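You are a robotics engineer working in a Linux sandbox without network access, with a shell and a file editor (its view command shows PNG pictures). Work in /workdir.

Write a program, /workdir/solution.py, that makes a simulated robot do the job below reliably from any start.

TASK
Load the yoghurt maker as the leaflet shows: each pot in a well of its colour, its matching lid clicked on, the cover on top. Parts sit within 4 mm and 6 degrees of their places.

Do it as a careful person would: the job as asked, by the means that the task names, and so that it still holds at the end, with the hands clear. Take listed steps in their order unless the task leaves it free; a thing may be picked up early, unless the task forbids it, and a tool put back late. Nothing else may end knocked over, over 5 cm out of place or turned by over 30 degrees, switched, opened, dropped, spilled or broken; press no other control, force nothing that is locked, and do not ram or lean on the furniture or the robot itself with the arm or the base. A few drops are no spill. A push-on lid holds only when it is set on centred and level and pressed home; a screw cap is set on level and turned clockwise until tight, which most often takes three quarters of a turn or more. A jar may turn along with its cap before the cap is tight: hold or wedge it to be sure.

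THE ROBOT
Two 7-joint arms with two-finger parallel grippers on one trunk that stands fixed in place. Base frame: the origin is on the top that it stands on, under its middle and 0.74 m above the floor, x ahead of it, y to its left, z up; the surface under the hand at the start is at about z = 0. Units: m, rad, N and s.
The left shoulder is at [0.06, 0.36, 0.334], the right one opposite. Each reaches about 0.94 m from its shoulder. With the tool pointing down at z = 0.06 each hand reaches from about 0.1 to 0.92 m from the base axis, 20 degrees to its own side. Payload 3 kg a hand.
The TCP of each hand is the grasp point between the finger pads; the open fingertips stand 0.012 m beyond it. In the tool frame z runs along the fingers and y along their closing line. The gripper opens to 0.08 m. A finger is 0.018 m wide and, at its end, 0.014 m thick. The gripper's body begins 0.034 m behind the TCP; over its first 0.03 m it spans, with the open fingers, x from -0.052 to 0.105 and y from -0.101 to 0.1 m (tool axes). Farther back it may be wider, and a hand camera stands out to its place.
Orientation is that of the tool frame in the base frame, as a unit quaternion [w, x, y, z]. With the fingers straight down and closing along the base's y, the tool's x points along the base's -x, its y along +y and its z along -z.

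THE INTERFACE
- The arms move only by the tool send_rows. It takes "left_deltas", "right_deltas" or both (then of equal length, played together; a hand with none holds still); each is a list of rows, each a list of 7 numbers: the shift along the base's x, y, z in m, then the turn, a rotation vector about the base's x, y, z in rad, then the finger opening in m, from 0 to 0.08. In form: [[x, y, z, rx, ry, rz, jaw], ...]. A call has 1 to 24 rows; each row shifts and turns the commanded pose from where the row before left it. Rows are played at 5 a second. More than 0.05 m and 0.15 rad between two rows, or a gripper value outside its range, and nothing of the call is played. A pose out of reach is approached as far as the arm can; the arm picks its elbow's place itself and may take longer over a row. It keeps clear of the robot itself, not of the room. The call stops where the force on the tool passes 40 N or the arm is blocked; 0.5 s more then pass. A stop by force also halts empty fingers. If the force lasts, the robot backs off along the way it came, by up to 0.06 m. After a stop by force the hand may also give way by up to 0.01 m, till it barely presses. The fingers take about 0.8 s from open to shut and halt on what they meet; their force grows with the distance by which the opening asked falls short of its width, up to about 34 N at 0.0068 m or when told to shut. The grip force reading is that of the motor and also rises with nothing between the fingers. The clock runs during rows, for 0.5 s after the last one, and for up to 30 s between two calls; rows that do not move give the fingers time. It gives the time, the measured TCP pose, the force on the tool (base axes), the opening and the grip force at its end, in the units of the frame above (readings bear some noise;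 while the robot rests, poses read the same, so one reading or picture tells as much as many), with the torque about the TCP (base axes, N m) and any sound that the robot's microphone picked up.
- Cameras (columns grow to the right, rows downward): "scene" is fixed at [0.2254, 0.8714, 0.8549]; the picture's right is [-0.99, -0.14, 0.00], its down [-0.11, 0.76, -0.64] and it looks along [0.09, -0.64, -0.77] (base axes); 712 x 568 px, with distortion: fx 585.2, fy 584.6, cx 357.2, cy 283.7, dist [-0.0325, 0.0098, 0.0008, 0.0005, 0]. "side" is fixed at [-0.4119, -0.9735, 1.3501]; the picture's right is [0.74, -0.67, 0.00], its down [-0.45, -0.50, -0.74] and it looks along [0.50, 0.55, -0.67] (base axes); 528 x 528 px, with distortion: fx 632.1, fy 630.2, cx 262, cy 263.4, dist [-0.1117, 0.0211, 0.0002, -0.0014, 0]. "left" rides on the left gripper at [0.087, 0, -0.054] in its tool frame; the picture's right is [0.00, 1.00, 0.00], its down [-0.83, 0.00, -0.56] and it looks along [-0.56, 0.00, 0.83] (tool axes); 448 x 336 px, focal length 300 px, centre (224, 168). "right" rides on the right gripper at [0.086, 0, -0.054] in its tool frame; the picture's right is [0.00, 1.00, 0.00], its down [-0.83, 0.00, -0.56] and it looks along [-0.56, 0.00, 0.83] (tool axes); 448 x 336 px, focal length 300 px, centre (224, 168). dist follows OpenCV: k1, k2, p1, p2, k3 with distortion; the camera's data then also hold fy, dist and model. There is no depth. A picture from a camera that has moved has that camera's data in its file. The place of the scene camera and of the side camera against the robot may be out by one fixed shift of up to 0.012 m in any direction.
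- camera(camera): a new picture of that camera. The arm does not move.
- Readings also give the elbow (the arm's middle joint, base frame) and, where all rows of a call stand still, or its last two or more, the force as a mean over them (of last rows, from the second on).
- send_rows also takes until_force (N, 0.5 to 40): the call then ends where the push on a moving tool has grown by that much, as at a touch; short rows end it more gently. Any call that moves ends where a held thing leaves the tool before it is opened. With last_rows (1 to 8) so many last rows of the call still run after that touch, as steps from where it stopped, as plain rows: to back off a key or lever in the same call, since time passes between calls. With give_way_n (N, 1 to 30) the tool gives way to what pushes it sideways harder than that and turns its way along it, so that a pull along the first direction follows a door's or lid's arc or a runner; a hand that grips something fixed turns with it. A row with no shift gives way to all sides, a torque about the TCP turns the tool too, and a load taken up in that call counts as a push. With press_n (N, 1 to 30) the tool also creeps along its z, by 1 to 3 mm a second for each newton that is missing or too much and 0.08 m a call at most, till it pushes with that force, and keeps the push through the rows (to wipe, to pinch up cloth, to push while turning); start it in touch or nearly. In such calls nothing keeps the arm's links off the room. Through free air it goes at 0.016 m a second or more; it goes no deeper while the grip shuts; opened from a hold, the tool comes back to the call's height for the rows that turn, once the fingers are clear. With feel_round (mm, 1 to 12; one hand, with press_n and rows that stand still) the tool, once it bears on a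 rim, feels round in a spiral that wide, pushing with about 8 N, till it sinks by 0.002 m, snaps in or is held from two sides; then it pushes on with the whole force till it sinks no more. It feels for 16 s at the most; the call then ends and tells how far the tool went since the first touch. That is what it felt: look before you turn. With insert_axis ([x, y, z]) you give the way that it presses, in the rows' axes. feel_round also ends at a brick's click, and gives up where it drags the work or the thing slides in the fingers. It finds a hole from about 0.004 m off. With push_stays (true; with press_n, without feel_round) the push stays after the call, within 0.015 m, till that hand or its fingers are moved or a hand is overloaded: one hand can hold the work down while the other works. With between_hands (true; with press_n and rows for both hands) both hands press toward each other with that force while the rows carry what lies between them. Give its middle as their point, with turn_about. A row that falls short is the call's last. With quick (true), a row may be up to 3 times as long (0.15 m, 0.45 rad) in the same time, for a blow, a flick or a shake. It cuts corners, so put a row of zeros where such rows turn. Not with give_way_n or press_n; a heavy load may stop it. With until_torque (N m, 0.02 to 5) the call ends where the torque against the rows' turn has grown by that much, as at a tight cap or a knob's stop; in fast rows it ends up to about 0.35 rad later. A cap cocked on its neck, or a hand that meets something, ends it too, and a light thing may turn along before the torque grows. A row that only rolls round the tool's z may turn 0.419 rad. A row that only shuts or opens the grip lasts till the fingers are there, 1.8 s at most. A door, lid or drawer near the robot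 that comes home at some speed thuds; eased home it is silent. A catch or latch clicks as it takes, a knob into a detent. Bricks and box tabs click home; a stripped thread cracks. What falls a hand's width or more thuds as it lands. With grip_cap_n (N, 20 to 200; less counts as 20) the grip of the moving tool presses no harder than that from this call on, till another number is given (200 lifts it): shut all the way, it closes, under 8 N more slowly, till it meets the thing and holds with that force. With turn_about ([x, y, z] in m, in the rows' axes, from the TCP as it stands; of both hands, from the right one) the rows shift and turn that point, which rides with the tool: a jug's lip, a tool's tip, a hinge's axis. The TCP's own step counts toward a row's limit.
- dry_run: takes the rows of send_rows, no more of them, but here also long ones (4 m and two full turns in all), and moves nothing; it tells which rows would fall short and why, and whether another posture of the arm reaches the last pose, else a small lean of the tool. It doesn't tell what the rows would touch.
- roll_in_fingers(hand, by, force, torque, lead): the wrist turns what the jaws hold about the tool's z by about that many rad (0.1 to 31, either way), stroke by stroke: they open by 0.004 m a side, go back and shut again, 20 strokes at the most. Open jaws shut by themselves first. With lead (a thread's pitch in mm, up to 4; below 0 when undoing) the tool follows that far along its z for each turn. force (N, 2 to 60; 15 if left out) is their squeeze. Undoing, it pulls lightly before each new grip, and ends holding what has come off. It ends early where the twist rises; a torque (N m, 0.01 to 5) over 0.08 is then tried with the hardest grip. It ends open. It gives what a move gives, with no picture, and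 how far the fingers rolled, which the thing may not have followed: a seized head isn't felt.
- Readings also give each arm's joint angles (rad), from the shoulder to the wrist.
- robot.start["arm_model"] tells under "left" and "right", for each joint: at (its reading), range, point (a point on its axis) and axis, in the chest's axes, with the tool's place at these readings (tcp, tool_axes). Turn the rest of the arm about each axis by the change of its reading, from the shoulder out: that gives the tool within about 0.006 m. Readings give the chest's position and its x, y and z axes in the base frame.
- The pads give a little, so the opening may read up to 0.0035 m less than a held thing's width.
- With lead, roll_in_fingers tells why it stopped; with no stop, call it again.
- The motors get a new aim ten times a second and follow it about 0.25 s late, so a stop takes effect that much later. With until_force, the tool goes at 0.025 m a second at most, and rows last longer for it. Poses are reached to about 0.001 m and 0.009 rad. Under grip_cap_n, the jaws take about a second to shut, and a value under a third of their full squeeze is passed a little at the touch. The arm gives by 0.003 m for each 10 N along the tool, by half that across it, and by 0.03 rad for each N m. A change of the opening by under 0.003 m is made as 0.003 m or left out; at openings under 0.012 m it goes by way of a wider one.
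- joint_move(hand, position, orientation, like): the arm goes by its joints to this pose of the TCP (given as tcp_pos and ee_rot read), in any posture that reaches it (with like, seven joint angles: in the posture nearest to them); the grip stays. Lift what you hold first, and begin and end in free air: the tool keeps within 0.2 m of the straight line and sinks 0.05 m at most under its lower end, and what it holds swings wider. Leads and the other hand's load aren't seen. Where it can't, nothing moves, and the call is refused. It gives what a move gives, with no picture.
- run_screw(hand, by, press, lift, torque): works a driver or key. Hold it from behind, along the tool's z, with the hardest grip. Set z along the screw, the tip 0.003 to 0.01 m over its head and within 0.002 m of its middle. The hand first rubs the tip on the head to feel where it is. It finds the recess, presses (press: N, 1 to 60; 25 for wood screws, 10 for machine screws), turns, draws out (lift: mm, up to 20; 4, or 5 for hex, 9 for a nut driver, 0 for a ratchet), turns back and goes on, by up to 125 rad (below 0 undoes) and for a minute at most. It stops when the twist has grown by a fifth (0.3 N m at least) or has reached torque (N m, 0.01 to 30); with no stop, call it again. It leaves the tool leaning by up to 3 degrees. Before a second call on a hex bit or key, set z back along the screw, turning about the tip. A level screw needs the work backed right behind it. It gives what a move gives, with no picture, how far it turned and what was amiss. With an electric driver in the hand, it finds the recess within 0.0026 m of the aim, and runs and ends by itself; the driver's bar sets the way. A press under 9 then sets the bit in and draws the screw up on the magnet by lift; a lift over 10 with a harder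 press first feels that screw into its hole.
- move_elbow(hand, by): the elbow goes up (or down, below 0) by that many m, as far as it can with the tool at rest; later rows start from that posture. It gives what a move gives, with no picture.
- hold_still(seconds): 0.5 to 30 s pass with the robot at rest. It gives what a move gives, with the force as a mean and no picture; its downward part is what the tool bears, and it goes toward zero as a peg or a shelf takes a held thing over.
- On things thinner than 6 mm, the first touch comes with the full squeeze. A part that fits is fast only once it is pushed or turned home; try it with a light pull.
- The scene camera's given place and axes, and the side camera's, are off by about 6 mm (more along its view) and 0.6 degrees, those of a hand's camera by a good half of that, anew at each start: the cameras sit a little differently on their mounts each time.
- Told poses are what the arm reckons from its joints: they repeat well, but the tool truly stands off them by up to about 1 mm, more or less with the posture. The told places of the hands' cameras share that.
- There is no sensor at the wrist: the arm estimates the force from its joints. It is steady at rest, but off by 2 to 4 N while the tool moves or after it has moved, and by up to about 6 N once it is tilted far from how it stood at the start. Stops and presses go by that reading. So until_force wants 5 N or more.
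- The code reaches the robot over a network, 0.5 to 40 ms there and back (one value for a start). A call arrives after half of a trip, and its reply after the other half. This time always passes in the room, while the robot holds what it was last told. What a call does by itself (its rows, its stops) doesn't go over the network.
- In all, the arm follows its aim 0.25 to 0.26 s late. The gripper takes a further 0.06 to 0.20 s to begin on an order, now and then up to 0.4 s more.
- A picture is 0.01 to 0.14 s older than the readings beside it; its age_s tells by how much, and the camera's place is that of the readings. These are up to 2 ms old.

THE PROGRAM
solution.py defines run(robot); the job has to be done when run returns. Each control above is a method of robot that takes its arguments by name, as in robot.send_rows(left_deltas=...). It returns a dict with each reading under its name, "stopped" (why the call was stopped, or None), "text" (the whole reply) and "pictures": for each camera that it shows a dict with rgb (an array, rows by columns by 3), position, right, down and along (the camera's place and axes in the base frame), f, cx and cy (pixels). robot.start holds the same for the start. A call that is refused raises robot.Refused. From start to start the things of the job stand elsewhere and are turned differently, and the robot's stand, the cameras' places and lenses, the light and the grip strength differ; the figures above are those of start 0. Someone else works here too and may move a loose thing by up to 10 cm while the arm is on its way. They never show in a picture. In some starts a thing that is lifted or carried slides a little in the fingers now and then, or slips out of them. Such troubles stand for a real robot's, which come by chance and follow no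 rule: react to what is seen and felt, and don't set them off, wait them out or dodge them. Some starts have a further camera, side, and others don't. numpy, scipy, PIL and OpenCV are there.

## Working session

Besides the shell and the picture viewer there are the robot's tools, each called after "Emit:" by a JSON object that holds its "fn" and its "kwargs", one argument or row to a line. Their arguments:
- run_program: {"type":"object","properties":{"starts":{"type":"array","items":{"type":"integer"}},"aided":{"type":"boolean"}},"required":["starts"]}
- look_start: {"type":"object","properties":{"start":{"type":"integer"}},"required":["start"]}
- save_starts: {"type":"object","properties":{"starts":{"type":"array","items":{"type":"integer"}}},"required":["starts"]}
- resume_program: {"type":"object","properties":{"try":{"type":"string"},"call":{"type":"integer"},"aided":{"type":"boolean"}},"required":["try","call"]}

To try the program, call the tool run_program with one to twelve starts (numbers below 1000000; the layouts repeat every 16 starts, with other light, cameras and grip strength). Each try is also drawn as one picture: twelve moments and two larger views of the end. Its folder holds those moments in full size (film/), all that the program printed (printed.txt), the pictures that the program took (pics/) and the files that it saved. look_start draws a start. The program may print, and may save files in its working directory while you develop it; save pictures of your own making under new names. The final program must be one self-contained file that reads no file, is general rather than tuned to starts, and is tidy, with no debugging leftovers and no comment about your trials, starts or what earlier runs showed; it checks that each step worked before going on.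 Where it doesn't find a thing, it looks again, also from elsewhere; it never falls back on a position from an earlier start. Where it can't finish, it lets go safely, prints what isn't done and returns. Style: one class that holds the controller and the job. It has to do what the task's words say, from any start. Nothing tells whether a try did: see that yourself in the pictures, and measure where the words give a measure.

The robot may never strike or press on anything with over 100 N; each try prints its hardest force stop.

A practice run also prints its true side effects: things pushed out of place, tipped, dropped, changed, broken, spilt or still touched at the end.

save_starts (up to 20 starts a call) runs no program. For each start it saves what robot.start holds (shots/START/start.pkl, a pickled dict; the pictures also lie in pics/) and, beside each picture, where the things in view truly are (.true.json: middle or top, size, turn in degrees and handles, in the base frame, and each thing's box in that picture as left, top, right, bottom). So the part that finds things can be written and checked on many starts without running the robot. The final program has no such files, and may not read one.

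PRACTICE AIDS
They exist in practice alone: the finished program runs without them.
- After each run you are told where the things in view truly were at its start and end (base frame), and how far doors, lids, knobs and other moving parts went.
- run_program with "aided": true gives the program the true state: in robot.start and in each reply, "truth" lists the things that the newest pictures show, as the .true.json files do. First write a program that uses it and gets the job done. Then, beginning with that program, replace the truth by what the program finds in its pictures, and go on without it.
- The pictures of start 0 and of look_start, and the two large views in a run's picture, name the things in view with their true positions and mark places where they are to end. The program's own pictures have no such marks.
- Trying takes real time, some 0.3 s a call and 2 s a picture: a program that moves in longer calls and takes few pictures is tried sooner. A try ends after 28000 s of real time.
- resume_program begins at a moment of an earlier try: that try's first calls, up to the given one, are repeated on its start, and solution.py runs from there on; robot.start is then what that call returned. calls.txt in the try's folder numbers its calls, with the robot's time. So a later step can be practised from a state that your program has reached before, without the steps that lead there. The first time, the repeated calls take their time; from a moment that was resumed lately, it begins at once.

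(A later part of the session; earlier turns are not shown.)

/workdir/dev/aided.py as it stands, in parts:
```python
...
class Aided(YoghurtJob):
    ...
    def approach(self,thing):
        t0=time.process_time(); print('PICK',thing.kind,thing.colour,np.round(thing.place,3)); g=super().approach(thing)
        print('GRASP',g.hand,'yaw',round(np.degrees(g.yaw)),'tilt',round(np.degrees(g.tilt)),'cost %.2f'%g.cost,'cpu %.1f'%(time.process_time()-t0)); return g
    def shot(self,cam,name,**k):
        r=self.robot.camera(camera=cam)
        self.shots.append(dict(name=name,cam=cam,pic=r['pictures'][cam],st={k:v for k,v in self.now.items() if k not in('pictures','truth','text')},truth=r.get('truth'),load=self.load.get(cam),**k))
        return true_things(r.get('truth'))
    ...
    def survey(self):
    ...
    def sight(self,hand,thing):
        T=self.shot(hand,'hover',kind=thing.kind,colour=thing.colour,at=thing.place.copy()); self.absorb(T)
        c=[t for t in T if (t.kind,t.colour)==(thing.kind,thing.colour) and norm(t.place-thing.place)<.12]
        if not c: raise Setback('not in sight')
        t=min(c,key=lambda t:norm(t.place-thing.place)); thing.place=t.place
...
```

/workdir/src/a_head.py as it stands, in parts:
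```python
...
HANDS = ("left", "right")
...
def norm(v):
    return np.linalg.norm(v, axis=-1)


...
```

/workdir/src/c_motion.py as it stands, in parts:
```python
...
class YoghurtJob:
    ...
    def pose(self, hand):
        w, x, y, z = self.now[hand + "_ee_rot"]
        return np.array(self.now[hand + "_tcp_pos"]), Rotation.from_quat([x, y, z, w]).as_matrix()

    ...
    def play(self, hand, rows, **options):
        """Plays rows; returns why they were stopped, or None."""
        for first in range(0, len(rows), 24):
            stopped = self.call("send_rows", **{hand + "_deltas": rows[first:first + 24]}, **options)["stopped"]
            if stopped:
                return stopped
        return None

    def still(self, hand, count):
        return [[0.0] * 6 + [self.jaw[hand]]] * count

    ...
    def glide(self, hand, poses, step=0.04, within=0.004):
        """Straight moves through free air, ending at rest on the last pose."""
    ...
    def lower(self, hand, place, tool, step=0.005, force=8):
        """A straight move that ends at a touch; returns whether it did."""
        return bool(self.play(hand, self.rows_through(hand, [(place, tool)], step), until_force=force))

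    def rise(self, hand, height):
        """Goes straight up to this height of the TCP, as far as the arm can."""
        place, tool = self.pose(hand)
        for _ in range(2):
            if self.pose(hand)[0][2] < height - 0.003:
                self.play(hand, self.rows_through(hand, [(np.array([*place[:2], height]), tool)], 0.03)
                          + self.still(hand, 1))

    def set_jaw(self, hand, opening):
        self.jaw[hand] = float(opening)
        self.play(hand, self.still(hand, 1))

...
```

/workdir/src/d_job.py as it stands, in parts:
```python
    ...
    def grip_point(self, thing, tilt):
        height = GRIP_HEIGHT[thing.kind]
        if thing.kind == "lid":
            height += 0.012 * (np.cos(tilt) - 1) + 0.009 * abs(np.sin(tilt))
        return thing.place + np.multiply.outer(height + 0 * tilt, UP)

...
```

```bash
cd /workdir && cat src/d_job.py dev/aided.py
```

```text
    # ------------------------------------------------------------ picking up

    def grip_point(self, thing, tilt):
        height = GRIP_HEIGHT[thing.kind]
        if thing.kind == "lid":
            height += 0.012 * (np.cos(tilt) - 1) + 0.009 * abs(np.sin(tilt))
        return thing.place + np.multiply.outer(height + 0 * tilt, UP)

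    def grasps(self, thing):
        """Ways to take a thing from above, best first."""
        tilts = [0] if thing.kind == "cover" else [0, -10, 10, -20, 20, 30, 40]
        yaw, tilt = np.radians(grid(np.arange(0, 360, 15), tilts))
        places, tools = self.grip_point(thing, tilt), tool_down(yaw, tilt)
        spheres = hand_spheres(OPENING[thing.kind][0])
        options = []
        for hand in HANDS:
            for index, posture, cost in self.rate_postures(hand, places, tools, spheres, thing):
                cost += 1.5 * norm(thing.place - self.arms[hand].foot)
                options.append(Record(hand=hand, place=places[index], tool=tools[index], tilt=tilt[index],
                                      yaw=yaw[index], posture=posture, cost=cost))
        return sorted(options, key=lambda option: option.cost)

    def hover_posture(self, thing, grasp):
        """The posture over a grasp from which the hand can go straight down to it, or None."""
        posture, spheres = grasp.posture, hand_spheres(OPENING[thing.kind][0])
        top = max(grasp.place[2] + 0.06, 0.11)
        for height in np.linspace(grasp.place[2], top, 3)[1:]:
            _, postures = inverse(self.arms[grasp.hand], np.array([[*grasp.place[:2], height]]), grasp.tool[None], 200)
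            postures = postures[abs(postures - posture).max(1) < 0.4]
            if not len(postures):
                return None
            other = HANDS[1 - HANDS.index(grasp.hand)]
            room, body = self.arm_gaps(grasp.hand, postures, spheres, thing, self.rest_posture(other, 0.4))
            cost = norm(postures - posture) + 2 * shortfall(body, 0.04)
            best = np.argmin(cost + shortfall(joint_room(self.arms[grasp.hand], postures), 0.3))
            if room[best] < 0.003 or body[best] < 0.006:
                return None
            posture = postures[best]
        return posture

    def approach(self, thing):
        """Brings a hand over the thing and returns a grasp that the arm can make from there."""
        refused = []
        for grasp in self.grasps(thing):
            if any(grasp.hand == old.hand and abs(grasp.posture - old.posture).max() < 0.35 for old in refused):
                continue
            hover = self.hover_posture(thing, grasp)
            if hover is None:
                continue
            self.make_way(grasp.hand, [grasp.posture, hover])
            self.set_jaw(grasp.hand, OPENING[thing.kind][0])
            try:
                self.swing(grasp.hand, hover)
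                if self.in_reach(grasp.hand, [(grasp.place, grasp.tool)]):
                    return grasp
            except Setback as setback:
                print("Approach:", setback)
            refused.append(grasp)
            if len(refused) == 8:
                break
        raise Setback("no way to reach the %s" % thing.kind)

    def pick(self, thing):
        """Takes a thing and lifts it; returns the hand that holds it."""
        grasp = self.approach(thing)
        hand, planned = grasp.hand, thing.place.copy()
        self.play(hand, self.still(hand, 1))
        self.sight(hand, thing)
        if norm(thing.place - planned) > 0.012:
            raise Setback("the %s has been moved" % thing.kind)
        place = self.grip_point(thing, grasp.tilt)
        hover = np.array([*place[:2], self.pose(hand)[0][2]])
        if self.tool_gaps(place[None], grasp.tool[None], self.tool_spheres(hand), thing)[0][0] < 0:
            raise Setback("something is in the fingers' way")
        self.glide(hand, [(hover, grasp.tool)])
        if self.lower(hand, place, grasp.tool) and self.pose(hand)[0][2] > place[2] + 0.003:
            raise Setback("the hand touched something on its way down")
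        if norm(self.pose(hand)[0] - place) > 0.004:
            raise Setback("the hand fell short of the %s" % thing.kind)
        self.set_jaw(hand, 0.0)
        self.take_load(hand, thing)
        self.check_grip(hand)
        if thing is self.cover:
            self.cover = None
        self.loose = [other for other in self.loose if other is not thing]
        self.rise(hand, place[2] - thing.place[2] + CARRY_HEIGHT)
        self.check_grip(hand)
        return hand

    def take_load(self, hand, thing):
        """Notes how the thing sits in the hand."""
        place, tool = self.pose(hand)
        spheres = thing_spheres(thing)
        spheres[:, :3] = (spheres[:, :3] - place) @ tool
        self.load[hand] = Record(kind=thing.kind, colour=thing.colour, spheres=spheres,
                                 place=(thing.place - place) @ tool, axis=thing.axis @ tool,
                                 length=spin(UP, thing.yaw)[:, 0] @ tool)

    def held(self, hand):
        """The thing in the hand, in the base frame."""
        (place, tool), load = self.pose(hand), self.load[hand]
        length = tool @ load.length
        return make_thing(load.kind, place + tool @ load.place, load.colour,
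                          np.arctan2(length[1], length[0]), tool @ load.axis)

    def check_grip(self, hand):
        kind = self.load[hand].kind
        if abs(self.now[hand + "_gripper_width"] - OPENING[kind][1]) > 0.006:
            raise Setback("the %s is not in the fingers" % kind)

    # ------------------------------------------------------------ carrying and setting down

    def carry(self, hand, goal, yaw=None):
        """Carries the load, upright, to above the place where its underside is to come."""
        load, (start, tool) = self.load[hand], self.pose(hand)
        thing = self.held(hand)
        if yaw is None:
            turns = wrap(np.radians(np.arange(0, 360, 7.5)))
        else:
            turns = wrap(yaw - thing.yaw + np.array([0, np.pi]))
        upright = righting(thing.axis) @ tool
        tools = spin(UP, turns) @ upright
        places = goal - tools @ load.place
        best = {}
        for index, posture, cost in self.rate_postures(hand, places, tools, hand_spheres(OPENING[load.kind][2])):
            best.setdefault(index, (cost + 0.3 * abs(turns[index]), posture))
        order = sorted(best, key=lambda index: best[index][0])
        if not order:
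            raise Setback("no room to set the %s down" % load.kind)
        self.make_way(hand, [self.posture(hand), best[order[0]][1]])
        lift = (CARRY_HEIGHT - goal[2]) * UP
        for index in order[:10]:
            for turn in (turns[index], turns[index] - 2 * np.pi * np.sign(turns[index])):
                for poses in self.level_paths(hand, places[index] + lift, upright, turn)[:3]:
                    if self.in_reach(hand, poses + [(places[index], tools[index])]):
                        self.glide(hand, poses)
                        self.check_grip(hand)
                        return
        for index in order[:3]:
            rated = self.rate_postures(hand, (places[index] + lift + 0.02 * UP)[None], tools[index][None],
                                       self.tool_spheres(hand))
            if rated:
                self.swing(hand, rated[0][1])
                self.glide(hand, [(places[index] + lift, tools[index])])
                self.check_grip(hand)
                return
        raise Setback("no way to carry the %s" % load.kind)

    def level_paths(self, hand, end, tool, turn):
        """Paths at carrying height that keep the gripper and its load clear, the best first."""
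        start, spheres = self.pose(hand)[0], self.tool_spheres(hand)
        middle, foot = (start + end) / 2, self.arms[hand].foot
        vias = [middle] + [np.array([x, y, end[2]]) for x in (0.3, 0.37, 0.44) for y in (start[1], middle[1])]
        vias += [foot + end[2] * UP + 0.32 * unit((point - foot) * [1, 1, 0]) for point in (start, middle)]
        share = np.linspace(0, 1, 21)
        paths = []
        for via in vias:
            lengths = np.cumsum([0, norm(via - start), norm(end - via)]) + [0, 1e-6, 2e-6]
            places = np.stack([np.interp(share * lengths[2], lengths, axis) for axis in zip(start, via, end)], 1)
            for late in (0.0, 0.4):
                tools = spin(UP, turn * np.clip((share - late) / (1 - late), 0, 1)) @ tool
                room, body = self.tool_gaps(places, tools, spheres)
                if room.min() > min(0.008, room[0] - 0.002) and body.min() > min(0.015, body[0] - 0.002):
                    cost = lengths[2] + 0.1 * late + shortfall(body, 0.08).mean() + shortfall(room, 0.03).mean()
                    paths.append((cost, list(zip(places[2::2], tools[2::2]))))
        return [poses for _, poses in sorted(paths, key=lambda path: path[0])]

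    def pose_for(self, hand, goal, yaw=None):
        """The tool's pose that puts the load's underside, upright, at the goal."""
        thing, tool = self.held(hand), self.pose(hand)[1]
        tool = righting(thing.axis) @ tool
        if yaw is not None:
            tool = spin(UP, wrap(yaw - thing.yaw, np.pi)) @ tool
        return goal - tool @ self.load[hand].place, tool

    def seat(self, hand, goal, yaw=None):
        """Lowers the load until it bears; returns how far above the goal it did."""
        if not self.lower(hand, *self.pose_for(hand, goal + 0.005 * UP, yaw)):
            self.lower(hand, *self.pose_for(hand, goal - 0.006 * UP, yaw), step=0.0012, force=6)
        self.check_grip(hand)
        return self.held(hand).place[2] - goal[2]

    def release(self, hand, clear=0.125):
        self.set_jaw(hand, OPENING[self.load[hand].kind][2])
        self.load[hand] = None
        self.rise(hand, clear)

    # ------------------------------------------------------------ the job

    def put_pot(self, pot, well):
        hand = self.pick(pot)
        self.carry(hand, np.array([*well_places(self.maker)[well, :2], WELL_FLOOR]))
        for height in (DECK + 0.014, None, DECK + 0.014, None):
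            self.sight_load(hand)
            middle = well_places(self.maker)[well, :2]
            self.glide(hand, [self.pose_for(hand, np.array([*middle, self.held(hand).place[2]]))], within=0.001)
            if height:
                self.lower(hand, *self.pose_for(hand, np.array([*middle, height])))
                self.play(hand, self.still(hand, 1))
            elif self.seat(hand, np.array([*middle, WELL_FLOOR])) < 0.006:
                break
            else:
                self.rise(hand, self.pose(hand)[0][2] + 0.014)
        else:
            raise Setback("the pot does not go into its well")
        self.potted[well] = make_thing("pot", [*middle, WELL_FLOOR], pot.colour)
        self.release(hand)
        self.sight_well(hand, well)

    def put_lid(self, lid, well):
        hand = self.pick(lid)
        self.carry(hand, np.array([*self.potted[well].place[:2], LID_SEAT]))
        self.sight_load(hand, well)
        middle = self.potted[well].place[:2]
        self.glide(hand, [self.pose_for(hand, np.array([*middle, self.held(hand).place[2]]))], within=0.0007)
        self.heard = ""
        above = self.seat(hand, np.array([*middle, LID_SEAT]))
        print("lid above", above, self.heard)
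        self.release(hand, 0.11)
        self.lidded.add(well)
        self.sight_well(hand, well)
        self.press_lid(hand, well)

    def press_lid(self, hand, well):
        top = np.array([*self.potted[well].place[:2], LID_SEAT + HEIGHT["lid"] + 0.012])
        tool = righting(-self.pose(hand)[1][:, 2]) @ self.pose(hand)[1]
        self.jaw[hand] = 0.014
        self.glide(hand, [(top + 0.016 * UP, tool)])
        self.set_jaw(hand, 0.014)
        self.lower(hand, top - 0.004 * UP, tool, step=0.002, force=6)
        print("touch", self.pose(hand)[0][2] - top[2], self.heard)
        for force in (20, 30):
            self.play(hand, self.still(hand, 8), press_n=force)
            print("press", force, self.pose(hand)[0] - top, self.now[hand + "_wrist_force"], self.heard)
            if self.heard:
                break
        self.rise(hand, 0.13)

    def put_cover(self):
        hand = self.pick(self.cover)
        self.carry(hand, self.maker.place + DECK * UP, self.maker.yaw)
        self.sight_load(hand)
        self.glide(hand, [self.pose_for(hand, self.maker.place + CARRY_HEIGHT * UP, self.maker.yaw)], within=0.001)
        above = self.seat(hand, self.maker.place + DECK * UP, self.maker.yaw)
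        print("cover above", above)
        self.cover = self.held(hand)
        self.release(hand, 0.2)
        self.sight_well(hand, 0)

    def recover(self):
        for hand in HANDS:
            if self.jaw[hand] == 0:
                self.load[hand] = None
                self.set_jaw(hand, 0.07)
            self.rise(hand, 0.13)
        self.survey()

    def work(self):
        for hand in HANDS:
            place, tool = self.pose(hand)
            self.glide(hand, [(place + [-0.02, 0, 0.06], tool), (np.array([0.42, place[1], 0.45]), tool)])
        self.survey()
        self.calibrate()
        for kind in ("pot", "lid"):
            for well in range(6):
                for _ in range(4):
                    try:
                        options = [t for t in self.loose if (t.kind, t.colour) == (kind, COLOURS[well // 2])]
                        if not options:
                            raise Setback("not found")
                        thing = max(options, key=lambda t: min(norm(t.place - a.foot) for a in self.arms.values()))
                        (self.put_pot if kind == "pot" else self.put_lid)(thing, well)
                        break
                    except Setback as setback:
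                        print("Setback:", kind, well, setback)
                        self.recover()
        for _ in range(3):
            try:
                self.put_cover()
                break
            except Setback as setback:
                print("Setback: cover", setback)
                self.recover()
        for hand in HANDS:
            self.swing(hand, self.rest_posture(hand))

import pickle, time, traceback
NAMES={'strawberry pot':('pot','red'),'mango pot':('pot','yellow'),'plain pot':('pot','blue'),'red lid':('lid','red'),'yellow lid':('lid','yellow'),'blue lid':('lid','blue'),'clear cover':('cover',None),'yoghurt maker':('maker',None),'leaflet':('leaflet',None)}
def true_things(truth):
    out=[]
    for t in truth or []:
        if t['name'] not in NAMES: continue
        k,c=NAMES[t['name']]; th=make_thing(k,[*t['centre'][:2],t['centre'][2]-t['size'][2]/2],c,np.radians(t['yaw'])); th.tilt=t['tilt']; out.append(th)
    return out
class Aided(YoghurtJob):
    shots=[]
    def call(self,control,**a):
        r=super().call(control,**a)
        if control!='camera':
            h=a.get('hand') or ('left' if 'left_deltas' in a else 'right')
            extra=[l for l in r['text'].split('\n') if not l.startswith(('left_','right_','chest','truth','time','stops so')) and 'joints allow' not in l]
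            dev=np.round(abs(np.array(a['like'])-self.posture(h)).max(),2) if 'like' in a else ''
            print('  %6.1f %s %s %s w%.4f F%s q%s %s %s'%(r['time'],control[:5],h[0],r[h+'_tcp_pos'],r[h+'_gripper_width'],r[h+'_wrist_force'],np.round(r[h+'_joint angles'],1).tolist(),dev,' '.join(extra)[:260]))
        return r
    def in_reach(self,hand,poses):
        rows=self.rows_through(hand,poses,np.inf,np.inf); t=self.robot.dry_run(**{hand+'_deltas':rows})['text'].split('\n')[0]
        if 'fall short' in t: print('  dry',t[:250])
        return 'fall short' not in t
    def approach(self,thing):
        t0=time.process_time(); print('PICK',thing.kind,thing.colour,np.round(thing.place,3)); g=super().approach(thing)
        print('GRASP',g.hand,'yaw',round(np.degrees(g.yaw)),'tilt',round(np.degrees(g.tilt)),'cost %.2f'%g.cost,'cpu %.1f'%(time.process_time()-t0)); return g
    def shot(self,cam,name,**k):
        r=self.robot.camera(camera=cam)
        self.shots.append(dict(name=name,cam=cam,pic=r['pictures'][cam],st={k:v for k,v in self.now.items() if k not in('pictures','truth','text')},truth=r.get('truth'),load=self.load.get(cam),**k))
        return true_things(r.get('truth'))
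    def absorb(self,T):
        for t in T:
            if t.kind=='maker': self.maker=t
            if t.kind=='leaflet': self.leaflet=t
            if t.kind=='cover' and t.place[2]<.01:
                if self.cover is None: self.cover=t
                self.cover.place,self.cover.yaw=t.place,t.yaw
    def survey(self):
        first=self.maker is None
        if first: self.leaflet=make_thing('leaflet',[.58,.15,0],yaw=-np.pi/2)
        A=[]
        for hand,x,y,tilt in (('left',.425,.62,44),('left',.425,.32,44),('left',.38,.36,10),('left',.38,.05,10),('left',.425,.02,44),('right',.425,-.3,44),('right',.38,-.3,10),('right',.425,-.62,44)):
            self.go_to(hand,np.array([x,y,.42]),tool_down(0.,np.radians(tilt))); A+=self.shot(hand,'survey')
        self.shot('scene','scene')
        self.absorb(A); self.loose=[]
        for t in A:
            if t.kind in RADIUS and t.tilt>20: print('TIPPED',t)
            if t.kind in RADIUS and t.place[2]<.005 and t.tilt<20 and all(norm(t.place-u.place)>.01 for u in self.loose): self.loose.append(t)
        print('SURVEY',len(self.loose))
    def calibrate(self):
        for hand in ('right','left'):
            d=self.maker.place-self.arms[hand].foot; a=np.arctan2(d[1],d[0])
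            for yaw,tilt in ((-1.3,0),(0,.5),(1.3,0)):
                try:
                    self.go_to(hand,self.maker.place+[0,0,.19],tool_down(a+yaw,tilt)); self.absorb(self.shot(hand,'calib'))
                except Setback as e: print('calib',e)
    def sight(self,hand,thing):
        T=self.shot(hand,'hover',kind=thing.kind,colour=thing.colour,at=thing.place.copy()); self.absorb(T)
        c=[t for t in T if (t.kind,t.colour)==(thing.kind,thing.colour) and norm(t.place-thing.place)<.12]
        if not c: raise Setback('not in sight')
        t=min(c,key=lambda t:norm(t.place-thing.place)); thing.place=t.place
    def sight_load(self,hand,well=None):
        T=self.shot(hand,'load',well=well); self.absorb(T); h=self.held(hand)
        t=min([t for t in T if (t.kind,t.colour)==(h.kind,h.colour)],key=lambda t:norm(t.place-h.place))
        print('INHAND',h.kind,np.round((t.place-h.place)*1000,1),'tilt',t.tilt,'yaw',round(np.degrees(wrap(t.yaw-h.yaw))))
        self.take_load(hand,t)
        if well is not None:
            self.potted[well].place=min([t for t in T if t.kind=='pot'],key=lambda t:norm(t.place-self.potted[well].place)).place
    def sight_well(self,hand,well):
        self.play(hand,self.still(hand,1)); T=self.shot(hand,'well',well=well); w=well_places(self.maker)[well]
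        print('WELL',[(t.kind,np.round((t.place-w*[1,1,0])*1000).tolist(),t.tilt) for t in T if norm((t.place-w)[:2])<.03])
def run(robot):
    j=Aided(robot)
    try: j.work()
    except Exception: traceback.print_exc(); print(traceback.format_exc())
    pickle.dump(j.shots,open('shots.pkl','wb')); print('cpu',time.process_time())
```

```bash
cd /workdir && grep -n crack runs/006_start0/printed.txt | cut -c1-400; ls runs; cat dev/base.py; cat dev/mont.py
```

```text
61:    89.0 send_ l [0.2547, 0.3909, 0.0513] w0.0452 F[-0.9, 0.8, 1.8] q[0.0, 0.3, -0.5, 2.8, -2.5, -0.3, -0.3]  heard: crack
193:   264.2 send_ r [0.1869, 0.3818, 0.0547] w0.0441 F[0.3, 1.4, -0.8] q[1.2, 1.3, 0.0, 0.8, 0.6, 1.4, 1.0]  heard: crack
282:   379.8 send_ l [0.2868, 0.495, 0.0515] w0.0450 F[-0.4, 0.3, 2.0] q[-0.1, 0.3, -0.6, 2.7, -2.4, -0.3, -0.9]  heard: crack
372:   416.2 send_ l [0.3951, 0.4697, 0.0506] w0.0450 F[-0.6, 0.0, 1.3] q[-0.2, 0.2, -0.1, 2.7, -0.1, 0.4, -0.2]  heard: crack
398:   454.9 send_ r [0.1045, 0.1839, 0.0509] w0.0428 F[-0.2, 0.5, 3.3] q[1.2, 0.5, 0.3, 2.3, -0.0, 0.3, -0.9]  heard: crack
002_start0
003_start0
004_start6
005_start14
006_start0
import numpy as np, pickle, time
from scipy.spatial.transform import Rotation as Rot
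DOWN=np.diag([-1.,1,-1])
def Rz(a): return Rot.from_euler('z',a).as_matrix()
def Ry(a): return Rot.from_euler('y',a).as_matrix()
def ori(yaw=0,pitch=0): return Rz(np.radians(yaw))@Ry(np.radians(pitch))@DOWN
class B:
    def __init__(s,robot):
        s.r=robot; s.st=robot.start; s.jaw={h:(0.08 if s.st[h+'_gripper_width']>0.078 or s.st[h+'_finger_force']<10 else 0.0) for h in('left','right')}; s.shots=[]
    def pose(s,h):
        q=s.st[h+'_ee_rot']; return np.array(s.st[h+'_tcp_pos']),Rot.from_quat([*q[1:],q[0]]).as_matrix()
    def rows(s,h,p,R=None,step=0.045,turn=0.14):
        p0,R0=s.pose(h)
        if R is None: R=R0
        d=np.array(p)-p0; w=Rot.from_matrix(R@R0.T).as_rotvec()
        n=max(1,int(np.ceil(max(np.linalg.norm(d)/step,np.linalg.norm(w)/turn))))
        return [[*(d/n),*(w/n),s.jaw[h]]]*n
    def send(s,h,rows,v=False,**k):
        for i in range(0,len(rows),24):
            s.st=s.r.send_rows(**{h+'_deltas':[[float(x) for x in r] for r in rows[i:i+24]]},**k)
            if v: print(s.st['text'])
            if s.st['stopped']: print('STOP',s.st['stopped']); break
        return s.st
    def brief(s,h,tag=''):
        t=s.st
        print(tag,'t',t['time'],h,t[h+'_tcp_pos'],t[h+'_ee_rot'],'F',t[h+'_wrist_force'],'M',t[h+'_moment'],'w',t[h+'_gripper_width'],t[h+'_finger_force'],'q',t[h+'_joint angles'],{k:v for k,v in t.items() if not k.startswith(('left','right','chest')) and k not in('time','text','pictures','truth','arm_model')},list(t.get('pictures',{})))
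    def move(s,h,p,R=None,step=0.045,v=False,**k):
        s.send(h,s.rows(h,p,R,step),v,**k); s.brief(h,'move %s'%np.round(p,4))
    def grip(s,h,w,**k):
        s.jaw[h]=w; s.send(h,[[0,0,0,0,0,0,w]],**k); s.brief(h,'grip')
    def shot(s,c,name):
        t=s.r.camera(camera=c); p=t['pictures'][c]
        s.shots.append(dict(name=name,cam=c,pic=p,st={k:v for k,v in s.st.items() if k!='pictures'},truth=t.get('truth')))
        return t
    def save(s): pickle.dump(s.shots,open('shots.pkl','wb'))
import sys,pickle,numpy as np,cv2
# usage: mont.py shots.pkl scale cols name...
S=pickle.load(open(sys.argv[1],'rb')); sc=float(sys.argv[2]); cols=int(sys.argv[3]); names=sys.argv[4:]
ims=[]
for i,s in enumerate(S):
    if names and not any(n==s['name'] or n==str(i) or (n.endswith('*') and s['name'].startswith(n[:-1])) for n in names): continue
    im=s['pic']['rgb'][...,::-1]
    if s['cam'] in('left','right'): im=im[::-1,::-1]
    im=cv2.resize(np.ascontiguousarray(im),(int(448*sc),int(336*sc)),interpolation=cv2.INTER_CUBIC)
    cv2.putText(im,f"{i} {s['name']}",(4,int(336*sc)-6),0,0.5,(255,255,0),1); ims.append(im)
while len(ims)%cols: ims.append(np.zeros_like(ims[0]))
cv2.imwrite('/tmp/m.png',np.vstack([np.hstack(ims[i:i+cols]) for i in range(0,len(ims),cols)]))
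```

```bash
cd /workdir && sed -n 52,70p runs/006_start0/printed.txt | cut -c1-260; grep -n "w0.046" runs/006_start0/printed.txt | head -3 | cut -c1-200
cat > dev/exp_grip.py <<'EOF'

def run(robot):
    j=Aided(robot)
    try:
        for hand in HANDS:
            place, tool = j.pose(hand)
            j.glide(hand, [(place + [-0.02, 0, 0.06], tool), (np.array([0.42, place[1], 0.45]), tool)])
        j.survey()
        pots=[t for t in j.loose if t.kind=='pot']
        pots.sort(key=lambda t:-min(norm(t.place - a.foot) for a in j.arms.values()))
        plans=[[(0.051,None),(0.048,None),(0.045,None)],[(0.050,None),(0.047,None),(0.044,None)],[(0.049,None),(0.046,None),(0.043,None)],[(0.0,20)],[(0.046,20)]]
        for pot,plan in zip(pots,plans):
            g=j.approach(pot); h=g.hand; j.play(h,j.still(h,1)); j.sight(h,pot)
            place=j.grip_point(pot,g.tilt)
            j.glide(h,[(np.array([*place[:2],j.pose(h)[0][2]]),g.tool)]); j.lower(h,place,g.tool)
            for w,cap in plan:
                j.jaw[h]=w; j.heard=''
                j.play(h,j.still(h,1),grip_cap_n=cap or 200); j.play(h,j.still(h,3))
                print('GRIP ask',w,'cap',cap,'width',j.now[h+'_gripper_width'],'force',j.now[h+'_finger_force'],j.heard)
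                j.rise(h,0.09); T=j.shot(h,'x'); t=min([t for t in T if t.kind=='pot'],key=lambda t:norm((t.place-pot.place)[:2]))
                print('   lifted',np.round(t.place,4),t.tilt,np.round(j.pose(h)[0],4),j.now[h+'_gripper_width'],j.heard)
                j.lower(h,place,g.tool)
            j.set_jaw(h,0.07); j.rise(h,0.13)
    except Exception: print(traceback.format_exc())
EOF
cat src/a_head.py src/c_motion.py src/d_job.py dev/aided.py dev/exp_grip.py > solution.py
```

```text
    74.6 joint l [0.3606, 0.0451, 0.1961] w0.0720 F[-0.5, 2.4, -0.9] q[0.8, -0.1, 0.0, 2.7, -0.3, 0.5, 0.9] 0.05 
    76.3 joint l [0.4885, 0.0696, 0.2806] w0.0720 F[-2.3, 2.4, -0.5] q[0.7, -0.2, -0.2, 2.6, -0.9, 0.2, 0.6] 0.05 
    78.6 joint l [0.5439, 0.141, 0.3366] w0.0720 F[0.0, 1.5, 1.6] q[0.7, -0.2, -0.5, 2.5, -1.5, -0.1, 0.3] 0.05 
    80.1 joint l [0.5336, 0.2668, 0.3418] w0.0720 F[-0.4, 2.5, 1.0] q[0.6, -0.2, -0.7, 2.4, -2.2, -0.4, 0.1] 0.04 
    82.4 joint l [0.2555, 0.3916, 0.111] w0.0720 F[-0.9, -0.3, 0.2] q[0.3, 0.1, -0.7, 2.7, -2.8, -0.5, 0.1] 0.05 
GRASP left yaw 225 tilt -10 cost 2.39 cpu 0.3
    83.1 send_ l [0.2556, 0.3917, 0.111] w0.0720 F[-0.8, -0.3, 0.3] q[0.3, 0.1, -0.7, 2.7, -2.8, -0.5, 0.1]  
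    84.2 send_ l [0.2555, 0.3928, 0.111] w0.0720 F[-1.0, -0.5, 0.5] q[0.3, 0.1, -0.7, 2.7, -2.8, -0.5, 0.1]  
    87.3 send_ l [0.2546, 0.3908, 0.0511] w0.0720 F[-0.3, 0.0, 2.5] q[0.0, 0.3, -0.5, 2.8, -2.5, -0.3, -0.3]  
    89.0 send_ l [0.2547, 0.3909, 0.0513] w0.0452 F[-0.9, 0.8, 1.8] q[0.0, 0.3, -0.5, 2.8, -2.5, -0.3, -0.3]  heard: crack
    90.8 send_ l [0.255, 0.3905, 0.1387] w0.0452 F[-1.1, -0.1, -1.2] q[1.2, 0.1, -1.5, 2.7, -2.9, -0.6, 0.2]  left hand out of reach, approached as far as the arm can: row 4 (row 4: joint 5, 6 at its end (1 is at the shoulder); short by 0.01 m and 0.0 rad)
    91.5 send_ l [0.2547, 0.3908, 0.1395] w0.0452 F[-0.1, -0.3, -1.7] q[1.2, 0.1, -1.6, 2.7, -2.9, -0.6, 0.2]  left hand out of reach, approached as far as the arm can: row 1 (row 1: joint 5, 6 at its end (1 is at the shoulder); short by 0.01 m and 0.0 rad)
    94.4 send_ l [0.2815, 0.1748, 0.1489] w0.0452 F[0.5, 2.1, 0.2] q[2.0, 0.2, -1.6, 2.7, -2.3, -0.6, 1.3]  
INHAND pot [0.9 0.  0.4] tilt 0 yaw 0
    95.6 send_ l [0.2815, 0.1749, 0.1489] w0.0452 F[0.6, 2.1, 0.1] q[2.0, 0.2, -1.6, 2.7, -2.3, -0.6, 1.3]  
    98.1 send_ l [0.2826, 0.1751, 0.1017] w0.0452 F[-0.7, 0.9, 0.7] q[1.5, 0.3, -1.2, 2.7, -2.0, -0.5, 0.9]  
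    98.8 send_ l [0.2825, 0.175, 0.1018] w0.0452 F[-0.7, 0.9, 0.6] q[1.5, 0.3, -1.2, 2.7, -2.0, -0.5, 0.9]  
INHAND pot [-0.1  0.   0.1] tilt 0 yaw 0
    99.9 send_ l [0.2814, 0.1747, 0.1015] w0.0452 F[-0.1, 0.8, -0.1] q[1.5, 0.3, -1.2, 2.7, -2.0, -0.5, 0.9]  
220:   300.2 send_ l [0.394, 0.3802, 0.0513] w0.0464 F[0.6, 0.0, 1.6] q[-0.1, 0.2, 0.1, 2.8, -0.5, 0.3, -0.4]  
221:   301.7 send_ l [0.3932, 0.38, 0.1492] w0.0464 F[-0.1, -1.2, -2.1] q[-0.1, -0.2, 0.1, 2.8, -0.2, 0.6, -0.7]  
222:   304.7 send_ l [0.2822, 0.0988, 0.1491] w0.0464 F[0.8, 0.5, -0.9] q[0.3, -0.2, 0.6, 2.8, 0.2, 0.7, -0.2]  
```

Emit:
{"fn": "run_program", "kwargs": {
  "starts": [1,2],
  "aided": true
}}

```text
start 1: the program ran to its end; ended at 195 s after 156 calls; force stops 1, the hardest at 40 N; side effects: none; picture: runs/007_start1/film.png
truly, at the start (base frame, m): yoghurt maker middle [0.353, 0.019, 0.022], turned -86.0 degrees; strawberry pot middle [0.191, 0.412, 0.033], turned 88.0 degrees; strawberry pot middle [0.24, 0.236, 0.033], turned 168.0 degrees; mango pot middle [0.309, 0.311, 0.033], turned 92.0 degrees; mango pot middle [0.144, 0.1, 0.033], turned 143.0 degrees; plain pot middle [0.39, 0.387, 0.033], turned -93.0 degrees; plain pot middle [0.379, 0.472, 0.033], turned 157.0 degrees; clear cover middle [0.577, -0.169, 0.04], turned -93.0 degrees; red lid middle [0.182, -0.196, 0.006], turned 38.0 degrees; red lid middle [0.369, -0.219, 0.006], turned -71.0 degrees; yellow lid middle [0.165, -0.016, 0.006], turned 37.0 degrees; yellow lid middle [0.369, -0.347, 0.006], turned -176.0 degrees; blue lid middle [0.226, -0.482, 0.006], turned 4.0 degrees; blue lid middle [0.203, -0.314, 0.006], turned -30.0 degrees; leaflet middle [0.601, 0.195, 0.133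], turned -94.0 degrees
truly, at the end (base frame, m): yoghurt maker middle [0.353, 0.019, 0.022], turned -86.0 degrees; strawberry pot middle [0.191, 0.412, 0.033], turned 88.0 degrees; strawberry pot middle [0.24, 0.237, 0.033], turned 168.0 degrees; mango pot middle [0.309, 0.311, 0.033], turned 92.0 degrees; mango pot middle [0.143, 0.1, 0.033], turned 139.0 degrees; plain pot middle [0.389, 0.387, 0.033], turned -93.0 degrees; plain pot middle [0.379, 0.472, 0.033], turned 158.0 degrees; clear cover middle [0.577, -0.169, 0.04], turned -93.0 degrees; red lid middle [0.182, -0.196, 0.006], turned 38.0 degrees; red lid middle [0.369, -0.219, 0.006], turned -71.0 degrees; yellow lid middle [0.369, -0.347, 0.006], turned -176.0 degrees; blue lid middle [0.226, -0.482, 0.006], turned 4.0 degrees; blue lid middle [0.203, -0.314, 0.006], turned -30.0 degrees; leaflet middle [0.601, 0.195, 0.133], turned -94.0 degrees
 1.0, 2.7, 2.5, -0.4, -0.9]  
   lifted [0.308 0.311 0.04 ] 0 [0.3087 0.3115 0.0905] 0.0498 
   162.3 send_ l [0.3095, 0.3107, 0.0509] w0.0498 F[1.5, -1.5, -1.6] q[-0.3, 0.3, 0.7, 2.7, 2.3, -0.3, -0.6]  
   163.3 send_ l [0.3094, 0.3107, 0.0509] w0.0697 F[1.5, -1.4, -0.3] q[-0.3, 0.3, 0.7, 2.7, 2.3, -0.3, -0.6]  
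   164.6 send_ l [0.3089, 0.3102, 0.1304] w0.0697 F[-0.4, 0.6, -0.2] q[-1.0, 0.2, 1.3, 2.7, 2.8, -0.5, -1.2]  
PICK pot red [0.24  0.236 0.   ]
   166.3 joint l [0.5272, 0.5729, 0.233] w0.0697 F[0.0, -0.1, 1.7] q[-1.2, -0.0, 0.9, 2.4, 2.1, 0.1, -0.9] 0.12 
   168.2 joint l [0.4666, 0.795, 0.4334] w0.0697 F[0.1, 0.4, 1.8] q[-1.6, -0.2, 0.7, 2.2, 1.4, 0.7, -0.6] 0.01 
   170.0 joint l [0.1908, 0.8395, 0.5603] w0.0697 F[1.6, 1.4, 0.9] q[-1.8, -0.4, 0.3, 2.0, 0.7, 1.3, -0.3] 0.1 
   171.8 joint l [-0.1251, 0.6137, 0.6549] w0.0697 F[0.4, 0.2, -1.6] q[-2.1, -0.6, -0.0, 1.8, -0.0, 1.9, 0.0] 0.08 
   173.7 send_ r [0.2296, -0.6237, 0.6549] w0.0726 F[2.9, -1.9, 2.2] q[-1.0, -0.6, 0.0, 1.8, -0.0, 1.9, 0.0]  
   176.2 joint r [0.5344, -0.4916, 0.5147] w0.0726 F[0.5, -2.2, 1.9] q[-0.4, -0.2, 0.1, 1.8, -0.1, 1.5, -0.1] 0.0 
   178.0 joint r [0.5912, -0.0846, 0.3185] w0.0726 F[1.9, 0.4, 2.1] q[0.3, 0.2, 0.2, 1.9, -0.2, 1.1, -0.2] 0.01 
   180.5 joint r [0.2407, 0.2363, 0.1111] w0.0726 F[-0.4, -0.2, 1.8] q[0.9, 0.6, 0.4, 1.9, -0.3, 0.7, -0.3] 0.01 
GRASP right yaw 105 tilt 0 cost 1.29 cpu 0.2
   181.9 send_ r [0.2395, 0.2359, 0.111] w0.0726 F[-1.1, -1.0, 1.7] q[0.9, 0.6, 0.4, 1.9, -0.3, 0.7, -0.3]  
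   183.1 send_ r [0.2408, 0.2362, 0.111] w0.0726 F[-1.4, -0.9, 1.5] q[0.9, 0.6, 0.4, 1.9, -0.3, 0.7, -0.3]  
   186.2 send_ r [0.2392, 0.2358, 0.0512] w0.0726 F[0.0, -0.1, 0.6] q[0.9, 0.7, 0.3, 1.9, -0.4, 0.6, -0.3]  
   187.9 send_ r [0.2391, 0.2358, 0.0511] w0.0492 F[-0.2, -0.1, 1.1] q[0.9, 0.7, 0.3, 1.9, -0.4, 0.6, -0.3]  
   189.0 send_ r [0.2391, 0.2358, 0.0511] w0.0492 F[0.0, 0.1, 0.7] q[0.9, 0.7, 0.3, 1.9, -0.4, 0.6, -0.3]  
GRIP ask 0.046 cap 20 width 0.0492 force 15.4 
   190.1 send_ r [0.2396, 0.236, 0.0898] w0.0492 F[0.8, -0.6, 0.1] q[0.9, 0.6, 0.4, 1.9, -0.3, 0.7, -0.3]  
   lifted [0.24  0.236 0.039] 0 [0.2396 0.236  0.0898] 0.0492 
   192.2 send_ r [0.2392, 0.2358, 0.0512] w0.0492 F[0.6, -0.6, 0.0] q[0.9, 0.7, 0.3, 1.9, -0.4, 0.6, -0.3]  
   193.3 send_ r [0.2392, 0.2363, 0.0511] w0.0703 F[0.9, -0.6, 1.2] q[0.9, 0.7, 0.3, 1.9, -0.4, 0.6, -0.3]  
   194.7 send_ r [0.2387, 0.2364, 0.1297] w0.0703 F[0.0, -0.9, 0.9] q[0.9, 0.5, 0.4, 1.9, -0.3, 0.7, -0.4]

start 2: the program ran to its end; ended at 183 s after 152 calls; force stops 0; side effects: none; picture: runs/007_start2/film.png
truly, at the start (base frame, m): yoghurt maker middle [0.315, 0.104, 0.022], turned -88.0 degrees; strawberry pot middle [0.122, 0.059, 0.033], turned -3.0 degrees; strawberry pot middle [0.315, 0.418, 0.033], turned 155.0 degrees; mango pot middle [0.401, 0.411, 0.033], turned -145.0 degrees; mango pot middle [0.134, 0.252, 0.033], turned -14.0 degrees; plain pot middle [0.099, 0.536, 0.033], turned -110.0 degrees; plain pot middle [0.324, 0.309, 0.033], turned -156.0 degrees; clear cover middle [0.585, -0.112, 0.04], turned -178.0 degrees; red lid middle [0.273, -0.215, 0.006], turned -176.0 degrees; red lid middle [0.164, -0.065, 0.006], turned -121.0 degrees; yellow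 lid middle [0.196, -0.302, 0.006], turned -122.0 degrees; yellow lid middle [0.316, -0.121, 0.006], turned 152.0 degrees; blue lid middle [0.07, -0.187, 0.006], turned 0.0 degrees; blue lid middle [0.388, -0.269, 0.006], turned 47.0 degrees; leaflet middle [0.592, 0.274, 0.133], turned -83.0 degrees
truly, at the end (base frame, m): yoghurt maker middle [0.315, 0.104, 0.022], turned -88.0 degrees; strawberry pot middle [0.122, 0.059, 0.033], turned -4.0 degrees; strawberry pot middle [0.315, 0.418, 0.033], turned 152.0 degrees; mango pot middle [0.402, 0.411, 0.033], turned -145.0 degrees; mango pot middle [0.134, 0.252, 0.033], turned -14.0 degrees; plain pot middle [0.1, 0.537, 0.033], turned -110.0 degrees; plain pot middle [0.323, 0.309, 0.033], turned -156.0 degrees; clear cover middle [0.585, -0.112, 0.04], turned -178.0 degrees; red lid middle [0.273, -0.215, 0.006], turned -176.0 degrees; red lid middle [0.164, -0.065, 0.006], turned -121.0 degrees; yellow lid middle [0.196, -0.302, 0.006], turned -122.0 degrees; yellow lid middle [0.316, -0.121, 0.006], turned 152.0 degrees; blue lid middle [0.07, -0.187, 0.006], turned 0.0 degrees; blue lid middle [0.388, -0.269, 0.006], turned 47.0 degrees
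0.3, -0.6, 2.7, -2.4, -0.3, -0.9]  
   157.4 send_ l [0.3153, 0.4181, 0.051] w0.0494 F[1.3, 0.7, -0.4] q[0.2, 0.3, -0.6, 2.7, -2.4, -0.3, -0.9]  
   158.6 send_ l [0.3153, 0.4181, 0.051] w0.0494 F[1.2, 0.2, -0.3] q[0.2, 0.3, -0.6, 2.7, -2.4, -0.3, -0.9]  
GRIP ask 0.0 cap 20 width 0.0494 force 17.2 
   159.7 send_ l [0.3148, 0.4178, 0.09] w0.0494 F[-0.1, -0.7, -1.7] q[0.5, 0.2, -0.9, 2.7, -2.6, -0.4, -0.6]  
   lifted [0.315 0.418 0.039] 0 [0.3148 0.4178 0.09  ] 0.0494 
   162.2 send_ l [0.315, 0.4175, 0.051] w0.0494 F[1.5, 0.1, -1.1] q[0.2, 0.3, -0.6, 2.7, -2.4, -0.3, -0.9]  stopped in row 8 (left hand): the force on the tool changed by as much as was asked; the commanded pose now lies on the row's line, as far along as the tool got
   163.2 send_ l [0.3151, 0.4176, 0.051] w0.0704 F[0.5, -0.8, 0.3] q[0.2, 0.3, -0.6, 2.7, -2.4, -0.3, -0.9]  
   164.5 send_ l [0.3147, 0.4177, 0.1294] w0.0704 F[1.0, -0.8, -0.1] q[0.9, 0.2, -1.2, 2.6, -2.8, -0.5, -0.4]  
PICK pot blue [0.099 0.536 0.   ]
   165.4 send_ l [0.3147, 0.4178, 0.1294] w0.0704 F[0.6, -0.7, -0.4] q[0.9, 0.2, -1.2, 2.6, -2.8, -0.5, -0.4]  
   167.1 joint l [0.4495, 0.5182, 0.1813] w0.0704 F[0.8, -1.2, -0.9] q[0.4, 0.1, -0.9, 2.4, -2.5, -0.3, -0.4] 0.05 
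   168.7 joint l [0.0983, 0.5357, 0.1107] w0.0704 F[1.8, 0.4, -1.2] q[-0.2, 0.2, -1.2, 2.8, -2.8, -0.5, -0.5] 0.0 
GRASP left yaw 255 tilt -10 cost 2.36 cpu 0.2
   169.4 send_ l [0.0995, 0.5358, 0.1107] w0.0704 F[1.2, 0.5, -1.7] q[-0.2, 0.2, -1.2, 2.8, -2.8, -0.5, -0.5]  
   170.6 send_ l [0.0981, 0.5359, 0.1105] w0.0704 F[0.6, -0.2, -0.8] q[-0.2, 0.2, -1.2, 2.8, -2.8, -0.5, -0.5]  
   173.5 send_ l [0.0994, 0.536, 0.051] w0.0704 F[0.8, 0.9, 0.0] q[-0.7, 0.4, -0.8, 2.8, -2.4, -0.4, -1.0]  
   175.7 send_ l [0.0994, 0.5361, 0.0509] w0.0497 F[0.9, 1.0, 0.7] q[-0.7, 0.4, -0.8, 2.8, -2.4, -0.3, -1.0]  
   176.8 send_ l [0.0994, 0.5361, 0.0509] w0.0498 F[0.7, 0.9, 0.4] q[-0.7, 0.4, -0.8, 2.8, -2.4, -0.3, -1.0]  
GRIP ask 0.046 cap 20 width 0.0498 force 15.2 
   178.0 send_ l [0.0992, 0.5356, 0.09] w0.0498 F[0.5, 0.3, -1.5] q[-0.4, 0.3, -1.1, 2.8, -2.6, -0.5, -0.7]  
   lifted [0.099 0.536 0.039] 0 [0.0992 0.5356 0.09  ] 0.0498 
   180.1 send_ l [0.1003, 0.5368, 0.0511] w0.0498 F[1.6, -0.2, -0.7] q[-0.7, 0.4, -0.8, 2.8, -2.4, -0.4, -1.0]  
   181.2 send_ l [0.1003, 0.5368, 0.051] w0.0698 F[1.3, -0.3, 0.0] q[-0.7, 0.4, -0.8, 2.8, -2.4, -0.4, -1.0]  
   182.6 send_ l [0.0994, 0.537, 0.1294] w0.0698 F[1.0, -0.2, -2.3] q[0.0, 0.2, -1.5, 2.8, -2.8, -0.6, -0.4]
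```

```bash
cd /workdir && for r in 007_start1 007_start2; do echo $r; grep -E "GRIP|lifted|GRASP|PICK|stopped in|crack|Approach|dry" runs/$r/printed.txt | cut -c1-330; done; ls runs; grep -n -B6 -A3 "force on the tool passed\|40 N\|passe" runs/007_start1/printed.txt | cut -c1-300 | head -40
```

```text
007_start1
PICK pot blue [0.379 0.472 0.   ]
GRASP left yaw 45 tilt 10 cost 1.69 cpu 0.2
GRIP ask 0.051 cap None width 0.0485 force 23.6 
   lifted [0.379 0.472 0.038] 0 [0.3788 0.4716 0.0892] 0.0485 
GRIP ask 0.048 cap None width 0.0498 force 7.0 
   lifted [0.378 0.472 0.038] 0 [0.3783 0.4718 0.0895] 0.0498 
GRIP ask 0.045 cap None width 0.0486 force 18.7 
   lifted [0.379 0.472 0.038] 0 [0.3796 0.4723 0.0898] 0.0486 
    68.0 send_ l [0.3794, 0.4719, 0.0513] w0.0486 F[-0.3, -0.1, 0.5] q[-0.0, 0.2, -0.3, 2.8, 0.4, 0.4, 0.1]  stopped in row 8 (left hand): the force on the tool changed by as much as was asked; the commanded pose now lies on the row's line, as far along as the tool got
PICK pot blue [0.39  0.387 0.   ]
GRASP left yaw 330 tilt 10 cost 1.77 cpu 0.2
GRIP ask 0.05 cap None width 0.0507 force 3.4 
   lifted [0.389 0.387 0.04 ] 0 [0.3896 0.3871 0.0907] 0.0507 
GRIP ask 0.047 cap None width 0.0496 force 12.7 
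   lifted [0.39  0.386 0.039] 0 [0.3903 0.3865 0.0892] 0.0496 
GRIP ask 0.044 cap None width 0.0488 force 19.5 
   lifted [0.39  0.388 0.04 ] 1 [0.3905 0.3879 0.0903] 0.0488 
    99.8 send_ l [0.3896, 0.387, 0.0509] w0.0486 F[1.9, -0.6, 0.6] q[-0.3, 0.2, 0.2, 2.8, -0.4, 0.3, -0.2]  stopped in row 8 (left hand): the force on the tool changed by as much as was asked; the commanded pose now lies on the row's line, as far along as the tool got
PICK pot yellow [0.144 0.1   0.   ]
GRASP right yaw 165 tilt 0 cost 1.20 cpu 0.2
GRIP ask 0.049 cap None width 0.0507 force 6.1 
   lifted [0.145 0.1   0.04 ] 0 [0.1443 0.1002 0.0906] 0.0507 
GRIP ask 0.046 cap None width 0.0494 force 17.4 
   lifted [0.145 0.1   0.039] 0 [0.1439 0.1002 0.0894] 0.0494 
GRIP ask 0.043 cap None width 0.0465 force 15.9 
   lifted [0.143 0.101 0.039] 0 [0.1437 0.1001 0.0898] 0.0465 
   133.7 send_ r [0.1439, 0.1, 0.0515] w0.0465 F[0.5, -0.6, 2.7] q[1.1, 0.4, 0.3, 2.5, -0.3, 0.3, -1.3]  stopped in row 8 (right hand): the force on the tool passed its limit at 40 N (the readings are from after the stop); the commanded pose is now the measured one
PICK pot yellow [0.309 0.311 0.   ]
GRASP left yaw 75 tilt 0 cost 1.49 cpu 0.3
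GRIP ask 0.0 cap 20 width 0.0498 force 18.1 
   lifted [0.308 0.311 0.04 ] 0 [0.3087 0.3115 0.0905] 0.0498 
PICK pot red [0.24  0.236 0.   ]
GRASP right yaw 105 tilt 0 cost 1.29 cpu 0.2
GRIP ask 0.046 cap 20 width 0.0492 force 15.4 
   lifted [0.24  0.236 0.039] 0 [0.2396 0.236  0.0898] 0.0492 
007_start2
PICK pot yellow [0.401 0.411 0.   ]
GRASP left yaw 0 tilt 10 cost 1.41 cpu 0.2
GRIP ask 0.051 cap None width 0.0494 force 21.2 
   lifted [0.401 0.41  0.038] 0 [0.4005 0.4106 0.0895] 0.0494 
GRIP ask 0.048 cap None width 0.0502 force 11.7 
   lifted [0.402 0.41  0.039] 0 [0.4013 0.4106 0.09  ] 0.0502 
GRIP ask 0.045 cap None width 0.0493 force 24.0 
   lifted [0.402 0.41  0.039] 0 [0.402  0.4105 0.0898] 0.0493 
PICK pot red [0.122 0.059 0.   ]
GRASP right yaw 180 tilt -10 cost 1.86 cpu 0.2
GRIP ask 0.05 cap None width 0.0509 force 5.8 
   lifted [0.122 0.057 0.039] 0 [0.1224 0.0577 0.0903] 0.0509 
GRIP ask 0.047 cap None width 0.05 force 13.1 
   lifted [0.122 0.059 0.039] 0 [0.1218 0.0594 0.0897] 0.05 
GRIP ask 0.044 cap None width 0.048 force 15.7 
   lifted [0.122 0.059 0.039] 0 [0.122  0.0593 0.0898] 0.048 
PICK pot blue [0.324 0.309 0.   ]
GRASP right yaw 105 tilt 0 cost 1.41 cpu 0.2
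GRIP ask 0.049 cap None width 0.0504 force 5.6 
   lifted [0.324 0.309 0.039] 0 [0.324  0.3092 0.0896] 0.0504 
GRIP ask 0.046 cap None width 0.0494 force 13.9 
   lifted [0.324 0.309 0.038] 1 [0.3241 0.3089 0.0894] 0.0494 
GRIP ask 0.043 cap None width 0.047 force 20.4 
   lifted [0.323 0.309 0.038] 1 [0.3238 0.309  0.0896] 0.047 
PICK pot red [0.315 0.418 0.   ]
GRASP left yaw 195 tilt 0 cost 1.54 cpu 0.3
GRIP ask 0.0 cap 20 width 0.0494 force 17.2 
   lifted [0.315 0.418 0.039] 0 [0.3148 0.4178 0.09  ] 0.0494 
   162.2 send_ l [0.315, 0.4175, 0.051] w0.0494 F[1.5, 0.1, -1.1] q[0.2, 0.3, -0.6, 2.7, -2.4, -0.3, -0.9]  stopped in row 8 (left hand): the force on the tool changed by as much as was asked; the commanded pose now lies on the row's line, as far along as the tool got
PICK pot blue [0.099 0.536 0.   ]
GRASP left yaw 255 tilt -10 cost 2.36 cpu 0.2
GRIP ask 0.046 cap 20 width 0.0498 force 15.2 
   lifted [0.099 0.536 0.039] 0 [0.0992 0.5356 0.09  ] 0.0498 
002_start0
003_start0
004_start6
005_start14
006_start0
007_start1
007_start2
108-   127.8 send_ r [0.1439, 0.1002, 0.0512] w0.0494 F[0.0, -1.4, 0.0] q[1.0, 0.4, 0.3, 2.5, -0.3, 0.3, -1.2]  
109-   129.2 send_ r [0.1439, 0.1004, 0.0513] w0.0465 F[0.3, -1.2, 1.3] q[1.0, 0.4, 0.3, 2.5, -0.3, 0.3, -1.2]  
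110-   130.3 send_ r [0.1439, 0.1004, 0.0513] w0.0465 F[0.2, -1.2, 1.4] q[1.0, 0.4, 0.3, 2.5, -0.3, 0.3, -1.2]  
111-GRIP ask 0.043 cap None width 0.0465 force 15.9 
112-   131.4 send_ r [0.1437, 0.1001, 0.0898] w0.0465 F[0.7, -0.3, 0.8] q[1.0, 0.3, 0.4, 2.5, -0.3, 0.4, -1.3]  
113-   lifted [0.143 0.101 0.039] 0 [0.1437 0.1001 0.0898] 0.0465 
114:   133.7 send_ r [0.1439, 0.1, 0.0515] w0.0465 F[0.5, -0.6, 2.7] q[1.1, 0.4, 0.3, 2.5, -0.3, 0.3, -1.3]  stopped in row 8 (right hand): the force on the tool passed its limit at 40 N (the readings are from after the stop); the commanded pose is now the measured one
115-   134.8 send_ r [0.1439, 0.1, 0.0514] w0.0695 F[0.5, -1.0, 2.3] q[1.1, 0.4, 0.3, 2.5, -0.3, 0.3, -1.3]  
116-   136.2 send_ r [0.1437, 0.0998, 0.13] w0.0695 F[-0.4, -0.2, 1.4] q[1.0, 0.2, 0.4, 2.5, -0.1, 0.5, -1.4]  
117-PICK pot yellow [0.309 0.311 0.   ]
```

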